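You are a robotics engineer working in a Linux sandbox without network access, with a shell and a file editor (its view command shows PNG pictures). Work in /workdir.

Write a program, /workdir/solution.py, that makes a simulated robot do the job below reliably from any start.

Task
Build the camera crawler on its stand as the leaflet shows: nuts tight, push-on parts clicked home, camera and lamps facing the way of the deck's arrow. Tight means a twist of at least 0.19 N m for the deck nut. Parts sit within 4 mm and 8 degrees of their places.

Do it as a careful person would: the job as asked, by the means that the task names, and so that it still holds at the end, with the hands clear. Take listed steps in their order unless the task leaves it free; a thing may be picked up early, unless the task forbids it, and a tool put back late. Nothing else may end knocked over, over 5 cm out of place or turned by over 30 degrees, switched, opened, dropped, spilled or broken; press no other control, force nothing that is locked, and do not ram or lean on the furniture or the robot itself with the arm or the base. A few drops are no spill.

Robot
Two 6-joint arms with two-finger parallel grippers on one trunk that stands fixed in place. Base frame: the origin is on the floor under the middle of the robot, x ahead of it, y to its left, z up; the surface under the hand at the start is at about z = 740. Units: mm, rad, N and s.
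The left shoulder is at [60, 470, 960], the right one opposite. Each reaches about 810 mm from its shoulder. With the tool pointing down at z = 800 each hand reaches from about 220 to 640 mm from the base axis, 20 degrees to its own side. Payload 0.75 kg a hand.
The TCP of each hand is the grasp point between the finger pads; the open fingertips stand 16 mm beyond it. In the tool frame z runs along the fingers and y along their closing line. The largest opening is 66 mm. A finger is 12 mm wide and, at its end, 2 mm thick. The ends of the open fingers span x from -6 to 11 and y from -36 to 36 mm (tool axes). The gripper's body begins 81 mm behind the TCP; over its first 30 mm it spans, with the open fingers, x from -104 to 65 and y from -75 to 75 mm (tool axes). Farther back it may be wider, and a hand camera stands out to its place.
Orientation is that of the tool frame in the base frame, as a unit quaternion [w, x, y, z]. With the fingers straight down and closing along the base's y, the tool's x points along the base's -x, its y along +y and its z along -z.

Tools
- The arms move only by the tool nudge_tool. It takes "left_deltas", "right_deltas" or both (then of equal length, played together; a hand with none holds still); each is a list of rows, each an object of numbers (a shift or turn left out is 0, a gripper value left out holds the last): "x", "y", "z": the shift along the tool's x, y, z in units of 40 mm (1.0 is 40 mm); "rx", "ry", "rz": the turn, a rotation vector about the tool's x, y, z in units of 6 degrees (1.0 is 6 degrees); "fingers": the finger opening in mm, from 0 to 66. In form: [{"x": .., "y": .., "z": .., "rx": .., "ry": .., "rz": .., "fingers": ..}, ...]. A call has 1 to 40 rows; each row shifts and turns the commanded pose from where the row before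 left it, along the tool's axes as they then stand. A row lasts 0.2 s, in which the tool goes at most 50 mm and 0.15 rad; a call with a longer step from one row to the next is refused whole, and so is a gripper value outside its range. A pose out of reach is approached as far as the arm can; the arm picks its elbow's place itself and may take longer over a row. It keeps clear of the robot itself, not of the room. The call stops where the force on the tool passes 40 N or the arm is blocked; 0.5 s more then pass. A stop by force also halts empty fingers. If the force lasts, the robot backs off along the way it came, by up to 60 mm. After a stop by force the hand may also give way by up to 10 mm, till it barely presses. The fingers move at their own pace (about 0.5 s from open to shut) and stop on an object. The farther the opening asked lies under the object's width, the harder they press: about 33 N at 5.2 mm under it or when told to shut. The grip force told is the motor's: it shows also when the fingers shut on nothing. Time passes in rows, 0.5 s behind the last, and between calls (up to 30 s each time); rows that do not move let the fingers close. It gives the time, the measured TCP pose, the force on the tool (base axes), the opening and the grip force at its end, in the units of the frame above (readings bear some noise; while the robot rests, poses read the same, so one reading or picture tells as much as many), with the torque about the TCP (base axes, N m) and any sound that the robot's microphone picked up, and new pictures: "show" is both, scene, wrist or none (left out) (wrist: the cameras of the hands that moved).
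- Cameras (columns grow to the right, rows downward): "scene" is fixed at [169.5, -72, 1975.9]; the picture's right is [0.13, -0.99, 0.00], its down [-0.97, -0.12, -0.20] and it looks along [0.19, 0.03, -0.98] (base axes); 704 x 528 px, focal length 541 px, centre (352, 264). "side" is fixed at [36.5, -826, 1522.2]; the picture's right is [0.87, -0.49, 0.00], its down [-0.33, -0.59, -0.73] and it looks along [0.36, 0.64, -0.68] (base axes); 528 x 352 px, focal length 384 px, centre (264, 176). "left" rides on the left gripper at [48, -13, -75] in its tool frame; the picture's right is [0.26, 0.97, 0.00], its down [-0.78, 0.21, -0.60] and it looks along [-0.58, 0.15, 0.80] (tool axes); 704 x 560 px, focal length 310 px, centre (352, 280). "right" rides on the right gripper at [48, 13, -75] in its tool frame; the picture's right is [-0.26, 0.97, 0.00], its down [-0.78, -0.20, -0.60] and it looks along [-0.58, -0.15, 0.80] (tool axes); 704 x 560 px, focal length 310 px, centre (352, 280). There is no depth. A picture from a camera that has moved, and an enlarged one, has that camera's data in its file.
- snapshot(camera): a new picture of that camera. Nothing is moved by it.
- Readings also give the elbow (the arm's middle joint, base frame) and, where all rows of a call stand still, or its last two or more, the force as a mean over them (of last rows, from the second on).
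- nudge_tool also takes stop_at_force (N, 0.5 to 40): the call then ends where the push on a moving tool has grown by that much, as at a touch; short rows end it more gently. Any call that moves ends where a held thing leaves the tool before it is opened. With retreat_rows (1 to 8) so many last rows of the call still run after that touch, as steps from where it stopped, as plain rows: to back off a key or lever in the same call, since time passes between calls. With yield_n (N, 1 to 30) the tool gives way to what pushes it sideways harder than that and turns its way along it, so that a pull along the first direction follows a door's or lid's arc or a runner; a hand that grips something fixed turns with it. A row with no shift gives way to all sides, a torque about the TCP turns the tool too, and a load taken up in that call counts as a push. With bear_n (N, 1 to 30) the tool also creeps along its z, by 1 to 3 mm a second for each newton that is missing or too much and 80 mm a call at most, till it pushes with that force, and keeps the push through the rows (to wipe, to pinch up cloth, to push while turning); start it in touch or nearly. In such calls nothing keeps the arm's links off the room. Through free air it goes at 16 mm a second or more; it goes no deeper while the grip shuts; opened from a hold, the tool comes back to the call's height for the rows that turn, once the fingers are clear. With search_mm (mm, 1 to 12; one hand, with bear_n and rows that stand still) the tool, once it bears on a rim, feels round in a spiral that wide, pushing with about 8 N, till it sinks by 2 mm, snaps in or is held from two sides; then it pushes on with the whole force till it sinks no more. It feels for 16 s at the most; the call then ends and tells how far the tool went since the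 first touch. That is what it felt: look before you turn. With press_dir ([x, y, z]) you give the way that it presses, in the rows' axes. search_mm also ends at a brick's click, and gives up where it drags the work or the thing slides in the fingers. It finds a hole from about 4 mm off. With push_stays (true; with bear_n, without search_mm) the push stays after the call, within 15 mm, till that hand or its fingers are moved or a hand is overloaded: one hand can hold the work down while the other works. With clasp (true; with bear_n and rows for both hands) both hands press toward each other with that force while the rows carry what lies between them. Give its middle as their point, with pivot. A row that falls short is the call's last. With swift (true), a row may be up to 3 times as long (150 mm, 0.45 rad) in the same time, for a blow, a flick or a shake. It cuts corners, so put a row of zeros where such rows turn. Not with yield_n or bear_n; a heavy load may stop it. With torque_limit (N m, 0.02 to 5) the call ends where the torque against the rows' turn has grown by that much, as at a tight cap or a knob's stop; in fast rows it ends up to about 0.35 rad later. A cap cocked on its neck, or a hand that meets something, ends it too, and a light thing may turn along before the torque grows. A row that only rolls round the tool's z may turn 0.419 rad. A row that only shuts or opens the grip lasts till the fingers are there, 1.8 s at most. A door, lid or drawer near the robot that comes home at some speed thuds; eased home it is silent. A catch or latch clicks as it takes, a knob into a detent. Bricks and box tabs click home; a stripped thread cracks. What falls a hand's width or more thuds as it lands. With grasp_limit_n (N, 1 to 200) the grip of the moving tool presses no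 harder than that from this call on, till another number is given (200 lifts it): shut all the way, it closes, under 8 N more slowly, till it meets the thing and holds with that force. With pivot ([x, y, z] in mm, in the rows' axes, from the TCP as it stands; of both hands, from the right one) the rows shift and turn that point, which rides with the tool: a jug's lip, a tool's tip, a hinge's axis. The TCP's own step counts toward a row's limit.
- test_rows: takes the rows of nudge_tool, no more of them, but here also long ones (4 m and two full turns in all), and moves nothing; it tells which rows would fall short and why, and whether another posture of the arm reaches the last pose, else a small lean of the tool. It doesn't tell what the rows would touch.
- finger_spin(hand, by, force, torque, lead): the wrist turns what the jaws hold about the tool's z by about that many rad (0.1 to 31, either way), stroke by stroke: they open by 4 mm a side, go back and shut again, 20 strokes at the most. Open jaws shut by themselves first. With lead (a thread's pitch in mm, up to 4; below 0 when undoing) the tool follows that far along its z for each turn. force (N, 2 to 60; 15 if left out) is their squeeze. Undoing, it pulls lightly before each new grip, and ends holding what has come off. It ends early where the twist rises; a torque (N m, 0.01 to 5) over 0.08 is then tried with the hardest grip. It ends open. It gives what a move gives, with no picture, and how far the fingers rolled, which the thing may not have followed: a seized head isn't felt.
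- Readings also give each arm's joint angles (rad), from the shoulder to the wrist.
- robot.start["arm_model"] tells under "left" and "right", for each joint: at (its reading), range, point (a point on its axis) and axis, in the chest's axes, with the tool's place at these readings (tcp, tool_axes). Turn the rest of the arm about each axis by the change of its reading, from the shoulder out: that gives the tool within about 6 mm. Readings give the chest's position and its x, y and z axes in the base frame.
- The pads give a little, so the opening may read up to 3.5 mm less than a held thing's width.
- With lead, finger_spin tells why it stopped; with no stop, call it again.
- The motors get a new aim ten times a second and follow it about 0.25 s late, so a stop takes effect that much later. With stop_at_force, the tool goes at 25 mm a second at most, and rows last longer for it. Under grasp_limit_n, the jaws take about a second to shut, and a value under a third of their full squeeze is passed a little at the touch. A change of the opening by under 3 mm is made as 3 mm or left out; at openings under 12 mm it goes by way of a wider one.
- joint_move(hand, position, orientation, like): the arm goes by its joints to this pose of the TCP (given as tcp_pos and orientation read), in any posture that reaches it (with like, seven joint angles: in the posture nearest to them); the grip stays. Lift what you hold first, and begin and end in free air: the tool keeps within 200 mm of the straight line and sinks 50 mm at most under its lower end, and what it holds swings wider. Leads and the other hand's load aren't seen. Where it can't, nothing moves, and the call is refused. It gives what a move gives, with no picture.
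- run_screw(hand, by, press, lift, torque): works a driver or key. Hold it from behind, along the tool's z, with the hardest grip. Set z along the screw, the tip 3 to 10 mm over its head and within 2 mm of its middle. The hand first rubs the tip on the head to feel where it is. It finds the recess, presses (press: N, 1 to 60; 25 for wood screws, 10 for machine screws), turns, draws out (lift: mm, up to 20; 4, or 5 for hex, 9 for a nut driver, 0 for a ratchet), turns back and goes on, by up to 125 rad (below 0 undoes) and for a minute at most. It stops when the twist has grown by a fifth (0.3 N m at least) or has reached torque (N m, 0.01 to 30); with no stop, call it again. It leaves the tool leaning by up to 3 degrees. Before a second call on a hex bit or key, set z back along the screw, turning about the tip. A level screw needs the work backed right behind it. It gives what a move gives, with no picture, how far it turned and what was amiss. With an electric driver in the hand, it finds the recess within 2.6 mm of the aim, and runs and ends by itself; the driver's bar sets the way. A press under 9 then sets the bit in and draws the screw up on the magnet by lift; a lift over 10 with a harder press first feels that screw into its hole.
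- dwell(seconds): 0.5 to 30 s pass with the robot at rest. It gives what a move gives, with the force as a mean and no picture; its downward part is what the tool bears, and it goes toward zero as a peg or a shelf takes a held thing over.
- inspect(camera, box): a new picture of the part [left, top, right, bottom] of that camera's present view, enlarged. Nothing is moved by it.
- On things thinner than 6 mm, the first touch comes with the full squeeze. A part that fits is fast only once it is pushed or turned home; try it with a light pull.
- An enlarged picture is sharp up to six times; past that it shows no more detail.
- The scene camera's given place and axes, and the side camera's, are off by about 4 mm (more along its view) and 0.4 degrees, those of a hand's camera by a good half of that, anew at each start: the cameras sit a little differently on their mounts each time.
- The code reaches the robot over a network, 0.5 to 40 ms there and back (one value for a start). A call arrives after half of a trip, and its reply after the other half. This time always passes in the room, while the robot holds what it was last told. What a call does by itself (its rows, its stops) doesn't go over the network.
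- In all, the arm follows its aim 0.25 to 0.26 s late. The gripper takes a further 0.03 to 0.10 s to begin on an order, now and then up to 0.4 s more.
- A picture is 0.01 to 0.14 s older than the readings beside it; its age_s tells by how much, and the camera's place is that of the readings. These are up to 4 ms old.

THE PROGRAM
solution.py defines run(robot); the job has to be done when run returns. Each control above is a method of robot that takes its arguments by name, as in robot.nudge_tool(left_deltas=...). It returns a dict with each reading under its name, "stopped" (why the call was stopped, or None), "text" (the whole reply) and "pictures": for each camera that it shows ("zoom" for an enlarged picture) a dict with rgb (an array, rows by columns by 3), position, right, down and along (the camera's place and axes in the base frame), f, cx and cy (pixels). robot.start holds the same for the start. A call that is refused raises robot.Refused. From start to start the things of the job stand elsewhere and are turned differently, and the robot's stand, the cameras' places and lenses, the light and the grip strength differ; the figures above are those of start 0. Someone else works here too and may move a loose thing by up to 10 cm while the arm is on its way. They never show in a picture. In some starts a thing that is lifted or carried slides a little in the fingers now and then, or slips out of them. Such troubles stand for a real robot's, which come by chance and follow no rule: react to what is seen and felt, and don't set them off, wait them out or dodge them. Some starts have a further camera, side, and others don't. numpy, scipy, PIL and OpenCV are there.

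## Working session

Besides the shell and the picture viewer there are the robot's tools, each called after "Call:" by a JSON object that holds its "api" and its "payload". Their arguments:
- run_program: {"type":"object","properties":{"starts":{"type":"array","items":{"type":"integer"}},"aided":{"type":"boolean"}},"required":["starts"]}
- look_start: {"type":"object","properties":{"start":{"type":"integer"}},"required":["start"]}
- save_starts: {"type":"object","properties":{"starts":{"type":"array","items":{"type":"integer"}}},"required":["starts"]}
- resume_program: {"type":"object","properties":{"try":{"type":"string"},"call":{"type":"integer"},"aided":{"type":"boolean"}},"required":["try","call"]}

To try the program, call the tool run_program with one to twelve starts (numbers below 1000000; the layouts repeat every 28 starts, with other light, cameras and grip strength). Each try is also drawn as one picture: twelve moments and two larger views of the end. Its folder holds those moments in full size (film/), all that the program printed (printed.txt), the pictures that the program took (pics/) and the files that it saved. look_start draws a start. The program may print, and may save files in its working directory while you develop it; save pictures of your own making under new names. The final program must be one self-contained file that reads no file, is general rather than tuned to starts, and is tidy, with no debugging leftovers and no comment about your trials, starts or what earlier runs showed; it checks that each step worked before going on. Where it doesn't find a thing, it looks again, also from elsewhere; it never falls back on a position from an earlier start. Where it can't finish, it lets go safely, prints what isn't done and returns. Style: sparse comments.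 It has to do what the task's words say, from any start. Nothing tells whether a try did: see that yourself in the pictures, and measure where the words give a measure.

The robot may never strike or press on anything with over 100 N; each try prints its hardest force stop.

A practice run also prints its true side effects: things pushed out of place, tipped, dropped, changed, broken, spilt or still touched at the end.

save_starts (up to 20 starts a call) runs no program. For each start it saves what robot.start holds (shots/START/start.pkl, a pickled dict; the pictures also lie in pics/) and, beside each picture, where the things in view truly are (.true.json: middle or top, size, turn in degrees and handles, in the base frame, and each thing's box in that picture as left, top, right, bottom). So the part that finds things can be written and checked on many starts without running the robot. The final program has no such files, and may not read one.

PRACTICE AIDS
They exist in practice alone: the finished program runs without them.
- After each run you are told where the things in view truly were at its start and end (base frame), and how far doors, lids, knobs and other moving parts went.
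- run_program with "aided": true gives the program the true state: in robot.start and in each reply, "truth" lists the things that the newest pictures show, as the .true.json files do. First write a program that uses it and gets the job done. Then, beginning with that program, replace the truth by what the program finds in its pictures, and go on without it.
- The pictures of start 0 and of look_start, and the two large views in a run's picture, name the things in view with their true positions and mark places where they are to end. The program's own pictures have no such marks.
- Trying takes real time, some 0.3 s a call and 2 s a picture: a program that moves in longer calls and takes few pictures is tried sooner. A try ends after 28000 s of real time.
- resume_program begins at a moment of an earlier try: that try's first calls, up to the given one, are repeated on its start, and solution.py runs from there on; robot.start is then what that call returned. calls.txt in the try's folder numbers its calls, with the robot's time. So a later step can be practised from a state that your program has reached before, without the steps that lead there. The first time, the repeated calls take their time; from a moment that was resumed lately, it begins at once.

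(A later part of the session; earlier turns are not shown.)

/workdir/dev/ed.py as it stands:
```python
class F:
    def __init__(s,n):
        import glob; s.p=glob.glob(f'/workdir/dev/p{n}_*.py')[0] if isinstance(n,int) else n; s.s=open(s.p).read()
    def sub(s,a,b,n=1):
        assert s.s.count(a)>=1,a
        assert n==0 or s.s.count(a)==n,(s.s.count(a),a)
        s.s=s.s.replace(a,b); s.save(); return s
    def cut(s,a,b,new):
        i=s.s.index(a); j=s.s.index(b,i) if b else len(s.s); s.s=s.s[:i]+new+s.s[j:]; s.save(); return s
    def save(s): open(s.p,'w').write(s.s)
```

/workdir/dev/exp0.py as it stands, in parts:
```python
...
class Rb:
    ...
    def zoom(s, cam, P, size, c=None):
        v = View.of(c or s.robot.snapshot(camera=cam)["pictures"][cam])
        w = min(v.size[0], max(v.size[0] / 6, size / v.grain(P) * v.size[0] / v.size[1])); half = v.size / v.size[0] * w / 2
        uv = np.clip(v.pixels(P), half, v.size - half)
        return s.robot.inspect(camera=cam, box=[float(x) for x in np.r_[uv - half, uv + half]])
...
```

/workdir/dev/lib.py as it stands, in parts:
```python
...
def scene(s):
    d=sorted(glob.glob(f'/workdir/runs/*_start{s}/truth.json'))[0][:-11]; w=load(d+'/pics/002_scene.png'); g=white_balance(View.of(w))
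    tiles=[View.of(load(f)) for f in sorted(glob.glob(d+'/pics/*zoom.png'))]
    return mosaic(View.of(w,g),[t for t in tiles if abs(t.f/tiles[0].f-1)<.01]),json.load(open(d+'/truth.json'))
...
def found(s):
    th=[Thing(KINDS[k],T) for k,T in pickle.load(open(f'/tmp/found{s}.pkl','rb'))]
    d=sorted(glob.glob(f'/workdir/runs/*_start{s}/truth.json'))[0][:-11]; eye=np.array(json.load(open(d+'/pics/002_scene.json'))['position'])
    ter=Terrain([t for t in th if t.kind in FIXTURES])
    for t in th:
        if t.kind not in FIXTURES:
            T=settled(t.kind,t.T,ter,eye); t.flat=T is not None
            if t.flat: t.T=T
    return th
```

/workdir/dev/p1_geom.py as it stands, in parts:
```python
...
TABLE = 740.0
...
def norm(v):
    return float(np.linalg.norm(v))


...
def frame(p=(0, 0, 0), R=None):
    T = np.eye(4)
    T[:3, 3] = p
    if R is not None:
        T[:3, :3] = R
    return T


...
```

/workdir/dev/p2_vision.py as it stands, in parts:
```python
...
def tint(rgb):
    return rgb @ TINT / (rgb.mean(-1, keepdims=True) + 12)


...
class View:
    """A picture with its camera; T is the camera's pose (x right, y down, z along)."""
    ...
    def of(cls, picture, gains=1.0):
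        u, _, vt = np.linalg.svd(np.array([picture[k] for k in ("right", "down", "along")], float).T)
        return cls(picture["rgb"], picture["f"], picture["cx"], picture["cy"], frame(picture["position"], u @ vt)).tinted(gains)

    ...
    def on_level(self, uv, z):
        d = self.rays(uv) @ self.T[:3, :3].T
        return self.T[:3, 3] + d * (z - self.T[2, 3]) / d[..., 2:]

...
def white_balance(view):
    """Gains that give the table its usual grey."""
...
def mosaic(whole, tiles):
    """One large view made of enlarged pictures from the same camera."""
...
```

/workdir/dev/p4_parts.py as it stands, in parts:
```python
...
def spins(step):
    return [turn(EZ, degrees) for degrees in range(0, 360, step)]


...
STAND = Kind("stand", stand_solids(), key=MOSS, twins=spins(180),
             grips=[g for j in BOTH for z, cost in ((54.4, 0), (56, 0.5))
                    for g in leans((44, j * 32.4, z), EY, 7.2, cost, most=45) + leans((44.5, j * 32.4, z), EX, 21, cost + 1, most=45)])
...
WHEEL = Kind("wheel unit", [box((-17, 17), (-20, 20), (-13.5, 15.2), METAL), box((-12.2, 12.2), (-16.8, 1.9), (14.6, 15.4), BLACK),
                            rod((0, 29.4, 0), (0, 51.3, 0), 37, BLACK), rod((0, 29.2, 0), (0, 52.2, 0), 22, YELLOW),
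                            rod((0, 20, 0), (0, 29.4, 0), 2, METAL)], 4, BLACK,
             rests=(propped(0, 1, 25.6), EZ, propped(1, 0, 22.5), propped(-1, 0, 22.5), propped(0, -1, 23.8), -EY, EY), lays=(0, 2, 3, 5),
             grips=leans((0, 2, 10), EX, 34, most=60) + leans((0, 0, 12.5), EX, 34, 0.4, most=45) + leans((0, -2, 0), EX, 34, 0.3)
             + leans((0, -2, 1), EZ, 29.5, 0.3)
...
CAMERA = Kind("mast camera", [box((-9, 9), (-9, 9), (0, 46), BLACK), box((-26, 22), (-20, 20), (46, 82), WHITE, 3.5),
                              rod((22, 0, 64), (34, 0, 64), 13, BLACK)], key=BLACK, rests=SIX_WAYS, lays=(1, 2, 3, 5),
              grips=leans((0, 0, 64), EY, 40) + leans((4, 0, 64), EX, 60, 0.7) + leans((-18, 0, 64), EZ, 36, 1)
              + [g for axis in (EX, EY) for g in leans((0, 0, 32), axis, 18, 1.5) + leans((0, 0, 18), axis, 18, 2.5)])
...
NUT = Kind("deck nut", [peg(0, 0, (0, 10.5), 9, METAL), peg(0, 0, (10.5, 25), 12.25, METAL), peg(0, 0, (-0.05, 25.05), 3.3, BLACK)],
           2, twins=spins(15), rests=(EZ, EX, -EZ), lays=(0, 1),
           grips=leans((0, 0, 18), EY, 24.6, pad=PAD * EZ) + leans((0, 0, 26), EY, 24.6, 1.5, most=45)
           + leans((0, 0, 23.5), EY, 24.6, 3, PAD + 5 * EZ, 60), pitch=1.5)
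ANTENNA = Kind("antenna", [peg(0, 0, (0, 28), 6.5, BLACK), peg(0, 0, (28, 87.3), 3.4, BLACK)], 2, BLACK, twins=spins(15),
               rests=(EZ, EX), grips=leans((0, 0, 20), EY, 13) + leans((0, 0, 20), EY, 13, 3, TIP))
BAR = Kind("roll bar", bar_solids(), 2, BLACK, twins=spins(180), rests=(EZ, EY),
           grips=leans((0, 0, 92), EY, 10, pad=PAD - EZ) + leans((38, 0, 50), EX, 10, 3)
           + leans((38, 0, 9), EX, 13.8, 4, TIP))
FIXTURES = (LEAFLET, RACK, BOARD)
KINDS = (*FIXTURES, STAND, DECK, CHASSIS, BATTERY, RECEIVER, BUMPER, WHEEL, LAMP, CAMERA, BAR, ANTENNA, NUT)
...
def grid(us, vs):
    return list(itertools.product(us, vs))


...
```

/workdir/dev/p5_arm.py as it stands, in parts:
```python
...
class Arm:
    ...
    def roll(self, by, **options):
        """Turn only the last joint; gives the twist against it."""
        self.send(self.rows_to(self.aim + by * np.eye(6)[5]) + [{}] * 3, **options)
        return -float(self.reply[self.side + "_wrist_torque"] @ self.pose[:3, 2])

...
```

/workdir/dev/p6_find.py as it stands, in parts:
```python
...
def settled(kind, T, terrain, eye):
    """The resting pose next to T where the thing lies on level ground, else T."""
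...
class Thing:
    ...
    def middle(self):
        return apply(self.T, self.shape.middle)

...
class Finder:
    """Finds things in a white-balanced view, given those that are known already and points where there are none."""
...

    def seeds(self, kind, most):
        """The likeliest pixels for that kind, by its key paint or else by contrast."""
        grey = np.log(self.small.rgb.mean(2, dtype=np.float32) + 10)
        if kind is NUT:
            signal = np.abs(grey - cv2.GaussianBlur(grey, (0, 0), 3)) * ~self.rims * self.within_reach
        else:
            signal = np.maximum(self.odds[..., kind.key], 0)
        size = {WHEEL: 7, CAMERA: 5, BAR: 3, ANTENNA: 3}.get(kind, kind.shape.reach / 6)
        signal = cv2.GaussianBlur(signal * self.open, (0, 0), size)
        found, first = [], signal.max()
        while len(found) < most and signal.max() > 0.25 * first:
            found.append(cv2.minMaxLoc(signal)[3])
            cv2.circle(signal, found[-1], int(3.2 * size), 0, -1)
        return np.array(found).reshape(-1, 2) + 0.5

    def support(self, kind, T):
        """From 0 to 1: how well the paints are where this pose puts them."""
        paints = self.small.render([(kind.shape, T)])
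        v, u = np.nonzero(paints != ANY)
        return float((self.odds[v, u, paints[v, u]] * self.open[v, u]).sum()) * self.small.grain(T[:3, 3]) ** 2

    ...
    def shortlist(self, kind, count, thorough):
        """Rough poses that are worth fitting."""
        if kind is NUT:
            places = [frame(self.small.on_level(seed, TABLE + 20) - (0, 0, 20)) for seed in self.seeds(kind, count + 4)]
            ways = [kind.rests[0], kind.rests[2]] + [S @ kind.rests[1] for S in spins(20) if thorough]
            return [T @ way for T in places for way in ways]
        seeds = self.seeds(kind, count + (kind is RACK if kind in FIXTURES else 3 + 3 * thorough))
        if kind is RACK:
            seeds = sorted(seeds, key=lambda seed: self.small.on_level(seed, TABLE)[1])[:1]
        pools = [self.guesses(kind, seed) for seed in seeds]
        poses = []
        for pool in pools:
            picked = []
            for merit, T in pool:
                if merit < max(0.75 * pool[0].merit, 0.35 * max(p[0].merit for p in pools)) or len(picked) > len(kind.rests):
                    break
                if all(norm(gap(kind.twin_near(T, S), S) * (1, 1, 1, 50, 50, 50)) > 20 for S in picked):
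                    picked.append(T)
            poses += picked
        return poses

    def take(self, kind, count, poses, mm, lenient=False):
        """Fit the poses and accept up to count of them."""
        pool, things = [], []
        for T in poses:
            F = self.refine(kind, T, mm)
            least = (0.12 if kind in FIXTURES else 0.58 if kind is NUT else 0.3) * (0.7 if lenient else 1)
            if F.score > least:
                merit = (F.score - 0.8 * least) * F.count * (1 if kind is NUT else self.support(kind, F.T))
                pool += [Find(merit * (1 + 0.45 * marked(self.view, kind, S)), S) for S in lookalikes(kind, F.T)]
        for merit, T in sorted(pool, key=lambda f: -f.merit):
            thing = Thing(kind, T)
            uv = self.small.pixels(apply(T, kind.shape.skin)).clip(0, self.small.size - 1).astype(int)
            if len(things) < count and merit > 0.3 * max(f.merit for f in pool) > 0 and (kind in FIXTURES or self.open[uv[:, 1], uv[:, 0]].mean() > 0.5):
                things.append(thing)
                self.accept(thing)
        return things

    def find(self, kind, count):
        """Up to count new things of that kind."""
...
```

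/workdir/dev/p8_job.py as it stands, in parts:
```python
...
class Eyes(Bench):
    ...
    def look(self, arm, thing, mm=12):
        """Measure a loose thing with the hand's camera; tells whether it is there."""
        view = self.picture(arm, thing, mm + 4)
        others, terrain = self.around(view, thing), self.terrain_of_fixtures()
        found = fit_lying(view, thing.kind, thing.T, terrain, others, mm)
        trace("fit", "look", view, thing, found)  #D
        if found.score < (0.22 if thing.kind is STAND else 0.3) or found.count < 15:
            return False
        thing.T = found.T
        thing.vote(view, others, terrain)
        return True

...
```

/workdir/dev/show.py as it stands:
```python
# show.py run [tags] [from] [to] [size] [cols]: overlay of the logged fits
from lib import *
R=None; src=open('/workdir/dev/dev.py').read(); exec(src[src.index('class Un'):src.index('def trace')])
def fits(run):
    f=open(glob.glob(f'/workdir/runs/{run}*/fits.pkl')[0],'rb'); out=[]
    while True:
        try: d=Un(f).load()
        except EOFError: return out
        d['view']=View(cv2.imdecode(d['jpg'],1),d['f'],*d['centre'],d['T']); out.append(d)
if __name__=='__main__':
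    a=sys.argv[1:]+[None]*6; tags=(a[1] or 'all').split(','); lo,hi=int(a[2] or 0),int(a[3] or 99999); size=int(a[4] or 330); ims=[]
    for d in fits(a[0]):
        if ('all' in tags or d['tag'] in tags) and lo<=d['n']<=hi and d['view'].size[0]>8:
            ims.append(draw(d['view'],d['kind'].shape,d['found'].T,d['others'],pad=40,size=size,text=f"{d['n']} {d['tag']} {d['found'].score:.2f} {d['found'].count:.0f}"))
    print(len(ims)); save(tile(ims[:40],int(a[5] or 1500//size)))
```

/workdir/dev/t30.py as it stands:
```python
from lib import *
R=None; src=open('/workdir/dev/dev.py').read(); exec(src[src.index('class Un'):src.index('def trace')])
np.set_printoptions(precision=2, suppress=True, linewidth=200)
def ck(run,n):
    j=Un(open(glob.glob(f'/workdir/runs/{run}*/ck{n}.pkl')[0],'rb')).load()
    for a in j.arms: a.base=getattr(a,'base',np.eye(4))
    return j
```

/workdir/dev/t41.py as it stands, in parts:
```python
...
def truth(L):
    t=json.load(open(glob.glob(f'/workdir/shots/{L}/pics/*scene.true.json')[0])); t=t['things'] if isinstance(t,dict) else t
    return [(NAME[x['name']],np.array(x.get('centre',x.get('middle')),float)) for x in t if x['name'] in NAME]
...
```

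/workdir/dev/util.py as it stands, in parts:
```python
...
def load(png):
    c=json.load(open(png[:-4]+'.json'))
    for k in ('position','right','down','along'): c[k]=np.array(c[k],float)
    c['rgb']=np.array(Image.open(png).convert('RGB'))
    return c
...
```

View /workdir/pics/m.png

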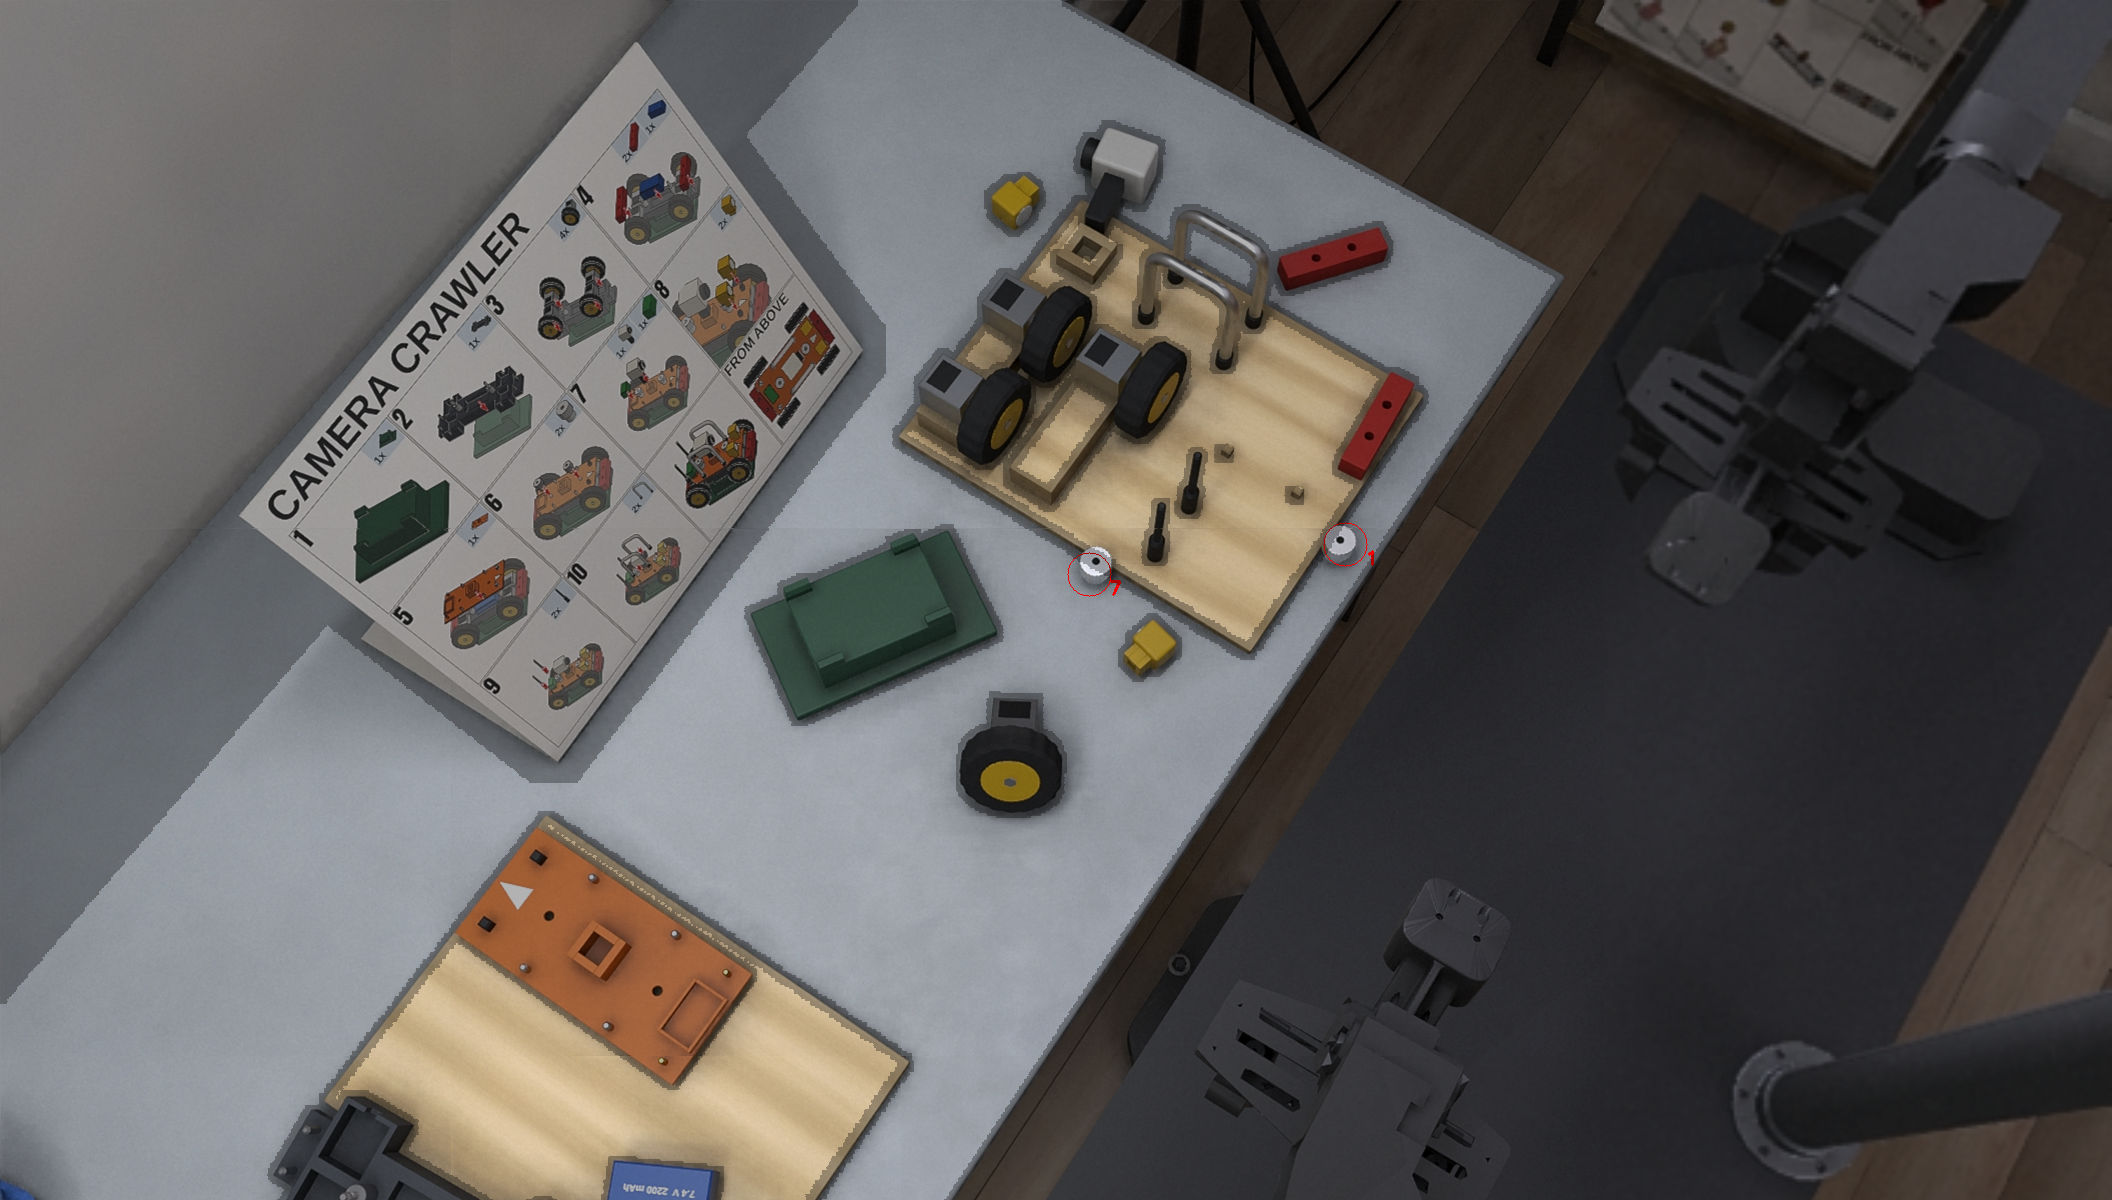

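```bash
cd /workdir/dev; cat > e6.py <<'EOF'
from ed import F
f=F(6)
f.cut('    def seeds(self, kind, most):','    def support(','''    def peaks(self, signal, size, most):
        signal = cv2.GaussianBlur(signal * self.open, (0, 0), size)
        found, first = [], signal.max()
        while len(found) < most and signal.max() > 0.25 * first:
            found.append(cv2.minMaxLoc(signal)[3])
            cv2.circle(signal, found[-1], max(int(3.2 * size), 8), 0, -1)
        return np.array(found).reshape(-1, 2) + 0.5

    def seeds(self, kind, most):
        """The likeliest pixels for that kind, by its key paint."""
        size = {WHEEL: 7, CAMERA: 5, BAR: 3, ANTENNA: 3}.get(kind, kind.shape.reach / 6)
        return self.peaks(np.maximum(self.odds[..., kind.key], 0), size, most)

    def nut_seeds(self, most):
        """The likeliest pixels for a nut's hole, a dark spot in a grey disc, and for a nut on its side, by mere contrast."""
        rgb = cv2.GaussianBlur(self.small.rgb.astype(np.float32), (0, 0), 0.7)
        light = np.log(rgb.mean(2) + 10)
        disc = light - 2 * np.linalg.norm(tint(rgb), axis=2)
        ring = np.min([np.roll(disc, step, (0, 1)) for step in ((0, 4), (0, -4), (4, 0), (-4, 0), *grid((-3, 3), (-3, 3)))], 0)
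        return (self.peaks(np.maximum(ring - light, 0) * self.within_reach, 0.6, most),
                self.peaks(np.abs(light - cv2.GaussianBlur(light, (0, 0), 3)) * ~self.rims * self.within_reach, 3.6, most + 3))

''')
f.sub('''            places = [frame(self.small.on_level(seed, TABLE + 20) - (0, 0, 20)) for seed in self.seeds(kind, count + 4)]
            ways = [kind.rests[0], kind.rests[2]] + [S @ kind.rests[1] for S in spins(20) if thorough]
            return [T @ way for T in places for way in ways]
''','''            holes, spots = ([frame(self.small.on_level(seed, TABLE + z) - (0, 0, z)) for seed in seeds]
                            for z, seeds in zip((25, 15), self.nut_seeds(count + 2)))
            return ([T @ way for T in holes + spots * thorough for way in kind.rests[::2]]
                    + [T @ S @ kind.rests[1] for T in spots * thorough for S in spins(20)])
''')
f.sub('''            least = (0.12 if kind in FIXTURES else 0.58 if kind is NUT else 0.3) * (0.7 if lenient else 1)
            if F.score > least:''','''            least = (0.12 if kind in FIXTURES else 0.6 if kind is NUT else 0.3) * (1 if not lenient else 0.85 if kind is NUT else 0.7)
            if F.score > least and F.count > 35 * (kind is NUT):''')
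f=F(8)
f.sub("if found.score < (0.22 if thing.kind is STAND else 0.3) or found.count < 15:","if found.score < {STAND: 0.22, NUT: 0.43}.get(thing.kind, 0.3) or found.count < 15:")
F('lib.py').sub("T=settled(t.kind,t.T,ter,eye); t.flat=T is not None","T=settled(t.kind,t.T,ter,eye); t.flat=T is not t.T")
EOF
python3 e6.py; cat > t49.py <<'EOF'
from t30 import *
from show import *
import sys
for d in sorted(glob.glob('/workdir/runs/03[79]_start*')):
    sc=[f for f in sorted(glob.glob(d+'/pics/*_scene.png'))][1]; w=load(sc); g=white_balance(View.of(w))
    tiles=[View.of(load(f)) for f in sorted(glob.glob(d+'/pics/0[01]*zoom.png'))]
    tiles=[t for t in tiles if norm(t.T[:3,3]-View.of(w).T[:3,3])<1]
    v=mosaic(View.of(w,g),[t for t in tiles if abs(t.f/tiles[0].f-1)<.01]); F=Finder(v,[])
    for kind in KINDS[:-1]: F.find(kind,kind.count)
    tr=json.load(open(d+'/truth.json')); tr=tr['start'] if isinstance(tr,dict) else tr
    print(d[-14:],F.small.on_level(F.nut_seeds(4)[0],TABLE+25).round()[:,:2].tolist(),[t.middle.round().tolist() for t in F.find(NUT,2)],[t['centre'] for t in tr if 'nut' in t['name']],flush=True)
EOF
python3 t49.py
```

```text
Traceback (most recent call last):
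  File "/workdir/dev/t49.py", line 10, in <module>
    tr=json.load(open(d+'/truth.json')); tr=tr['start'] if isinstance(tr,dict) else tr
                 ~~~~^^^^^^^^^^^^^^^^^
FileNotFoundError: [Errno 2] No such file or directory: '/workdir/runs/037_start1008/truth.json'
```

```bash
cd /workdir/dev; ls; wc -l p*.py; cat mk.sh; cat t49.py; cat t17.sh; cat tr.sh; cat brief.sh
```

```text
allplan.sh
base0.py
brief.sh
data.py
dev.py
e1.py
e2.py
e3.py
e4.py
e5.py
e6.py
ed.py
exp0.py
lib.py
mk.sh
mont.py
o10.pkl
o10r.pkl
o9.pkl
obs_scene.pkl
old
old2
old3
old4
old5
p1_geom.py
p2_vision.py
p3_kin.py
p4_parts.py
p5_arm.py
p6_find.py
p7_plan.py
p8_job.py
par.json
pl.sh
pm.py
s2.py
show.py
stats.py
t1.py
t10.py
t11.py
t12.py
t13.py
t14.py
t15.py
t16.py
t17.py
t17.sh
t18.py
t19.py
t2.py
t20.py
t21.py
t22.py
t23.py
t24.py
t25.py
t26.py
t27.py
t28.py
t29.py
t3.py
t30.py
t31.py
t32.py
t33.py
t34.py
t35.py
t36.py
t4.py
t40.py
t41.py
t42.py
t43.py
t44.py
t45.py
t46.py
t47.py
t48.py
t49.py
t5.py
t6.py
t7.py
t8.py
t9.py
tr.sh
tune2.py
util.py
x.py
x1.py
   222 p1_geom.py
   291 p2_vision.py
    54 p3_kin.py
   185 p4_parts.py
   284 p5_arm.py
   367 p6_find.py
   528 p7_plan.py
   829 p8_job.py
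   142 pm.py
  2902 total
#!/bin/bash
# mk.sh [try call] [experiment.py] : dev build of solution.py
cd /workdir/dev; (echo 'import os; os.environ["OMP_NUM_THREADS"] = os.environ["OPENBLAS_NUM_THREADS"] = "1"'; cat p[1-9]_*.py dev.py; echo 'cv2.setNumThreads(1)') > ../solution.py
if [ -n "$2" ]; then echo "RESUME = ('$1', $2)" >> ../solution.py; shift 2; fi
if [ -n "$1" ]; then cat $1 >> ../solution.py; fi
python3 -m py_compile ../solution.py
from t30 import *
from show import *
import sys
for d in sorted(glob.glob('/workdir/runs/03[79]_start*')):
    sc=[f for f in sorted(glob.glob(d+'/pics/*_scene.png'))][1]; w=load(sc); g=white_balance(View.of(w))
    tiles=[View.of(load(f)) for f in sorted(glob.glob(d+'/pics/0[01]*zoom.png'))]
    tiles=[t for t in tiles if norm(t.T[:3,3]-View.of(w).T[:3,3])<1]
    v=mosaic(View.of(w,g),[t for t in tiles if abs(t.f/tiles[0].f-1)<.01]); F=Finder(v,[])
    for kind in KINDS[:-1]: F.find(kind,kind.count)
    tr=json.load(open(d+'/truth.json')); tr=tr['start'] if isinstance(tr,dict) else tr
    print(d[-14:],F.small.on_level(F.nut_seeds(4)[0],TABLE+25).round()[:,:2].tolist(),[t.middle.round().tolist() for t in F.find(NUT,2)],[t['centre'] for t in tr if 'nut' in t['name']],flush=True)
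export OMP_NUM_THREADS=1 OPENBLAS_NUM_THREADS=1
python3 t17.py a $(seq 0 13) > /tmp/a.txt 2>&1 & python3 t17.py b $(seq 14 27) > /tmp/b.txt 2>&1; wait; cat /tmp/a.txt /tmp/b.txt
python3 -c "
from util import *; import pickle
a,b=[pickle.load(open(f'/tmp/ims{x}.pkl','rb')) for x in 'ab']; save(tile(a[0]+b[0],12),'m2'); save(tile((a[1]+b[1])[:48],8))"
#!/bin/bash
# tr.sh run-dir-prefix : troubles, briefly
for d in /workdir/runs/$1*; do echo "== $(basename $d)"; grep -E "TROUBLE|CHECKPOINT" $d/log.txt | awk '/CHECKPOINT/{n=$3} /TROUBLE/{print $0 " n=" n}' | sed -E "s/TROUBLE (the )?//; s/@ \[.*'([a-z_]+)', '([a-z_]+)'\]/<\1.\2>/; s/; the commanded.*one//; s/stopped in row [0-9]+ \([a-z]+ hand\): //" | cut -c1-110 | tr '\n' ';' | fold -w 2000; echo; done
#!/bin/bash
# brief.sh run [from] [to] [regex]
awk -v a=${2:-0} -v b=${3:-99999} '{n=substr($1,2)+0; if ($1 !~ /^\[/ || (n>=a && n<=b)) print}' /workdir/runs/$1*/log.txt | grep -E "${4:-say (hover|felt|seen|push)|TEXT|fit seated|trouble|Error|File}" | sed -E 's/nudge_tool the (right|left) tool went since the first touch//; s/stopped in row [0-9]+ \((right|left) hand\)//; s/ say / /; s/it sank and bears again, or is held from two sides CMD=MEAS/SANK/; s/ +/ /g; s/ F \[[^]]*\] w [0-9.]+ t [0-9]+//; s/ at \[.*//' | cut -c1-${5:-150}
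```

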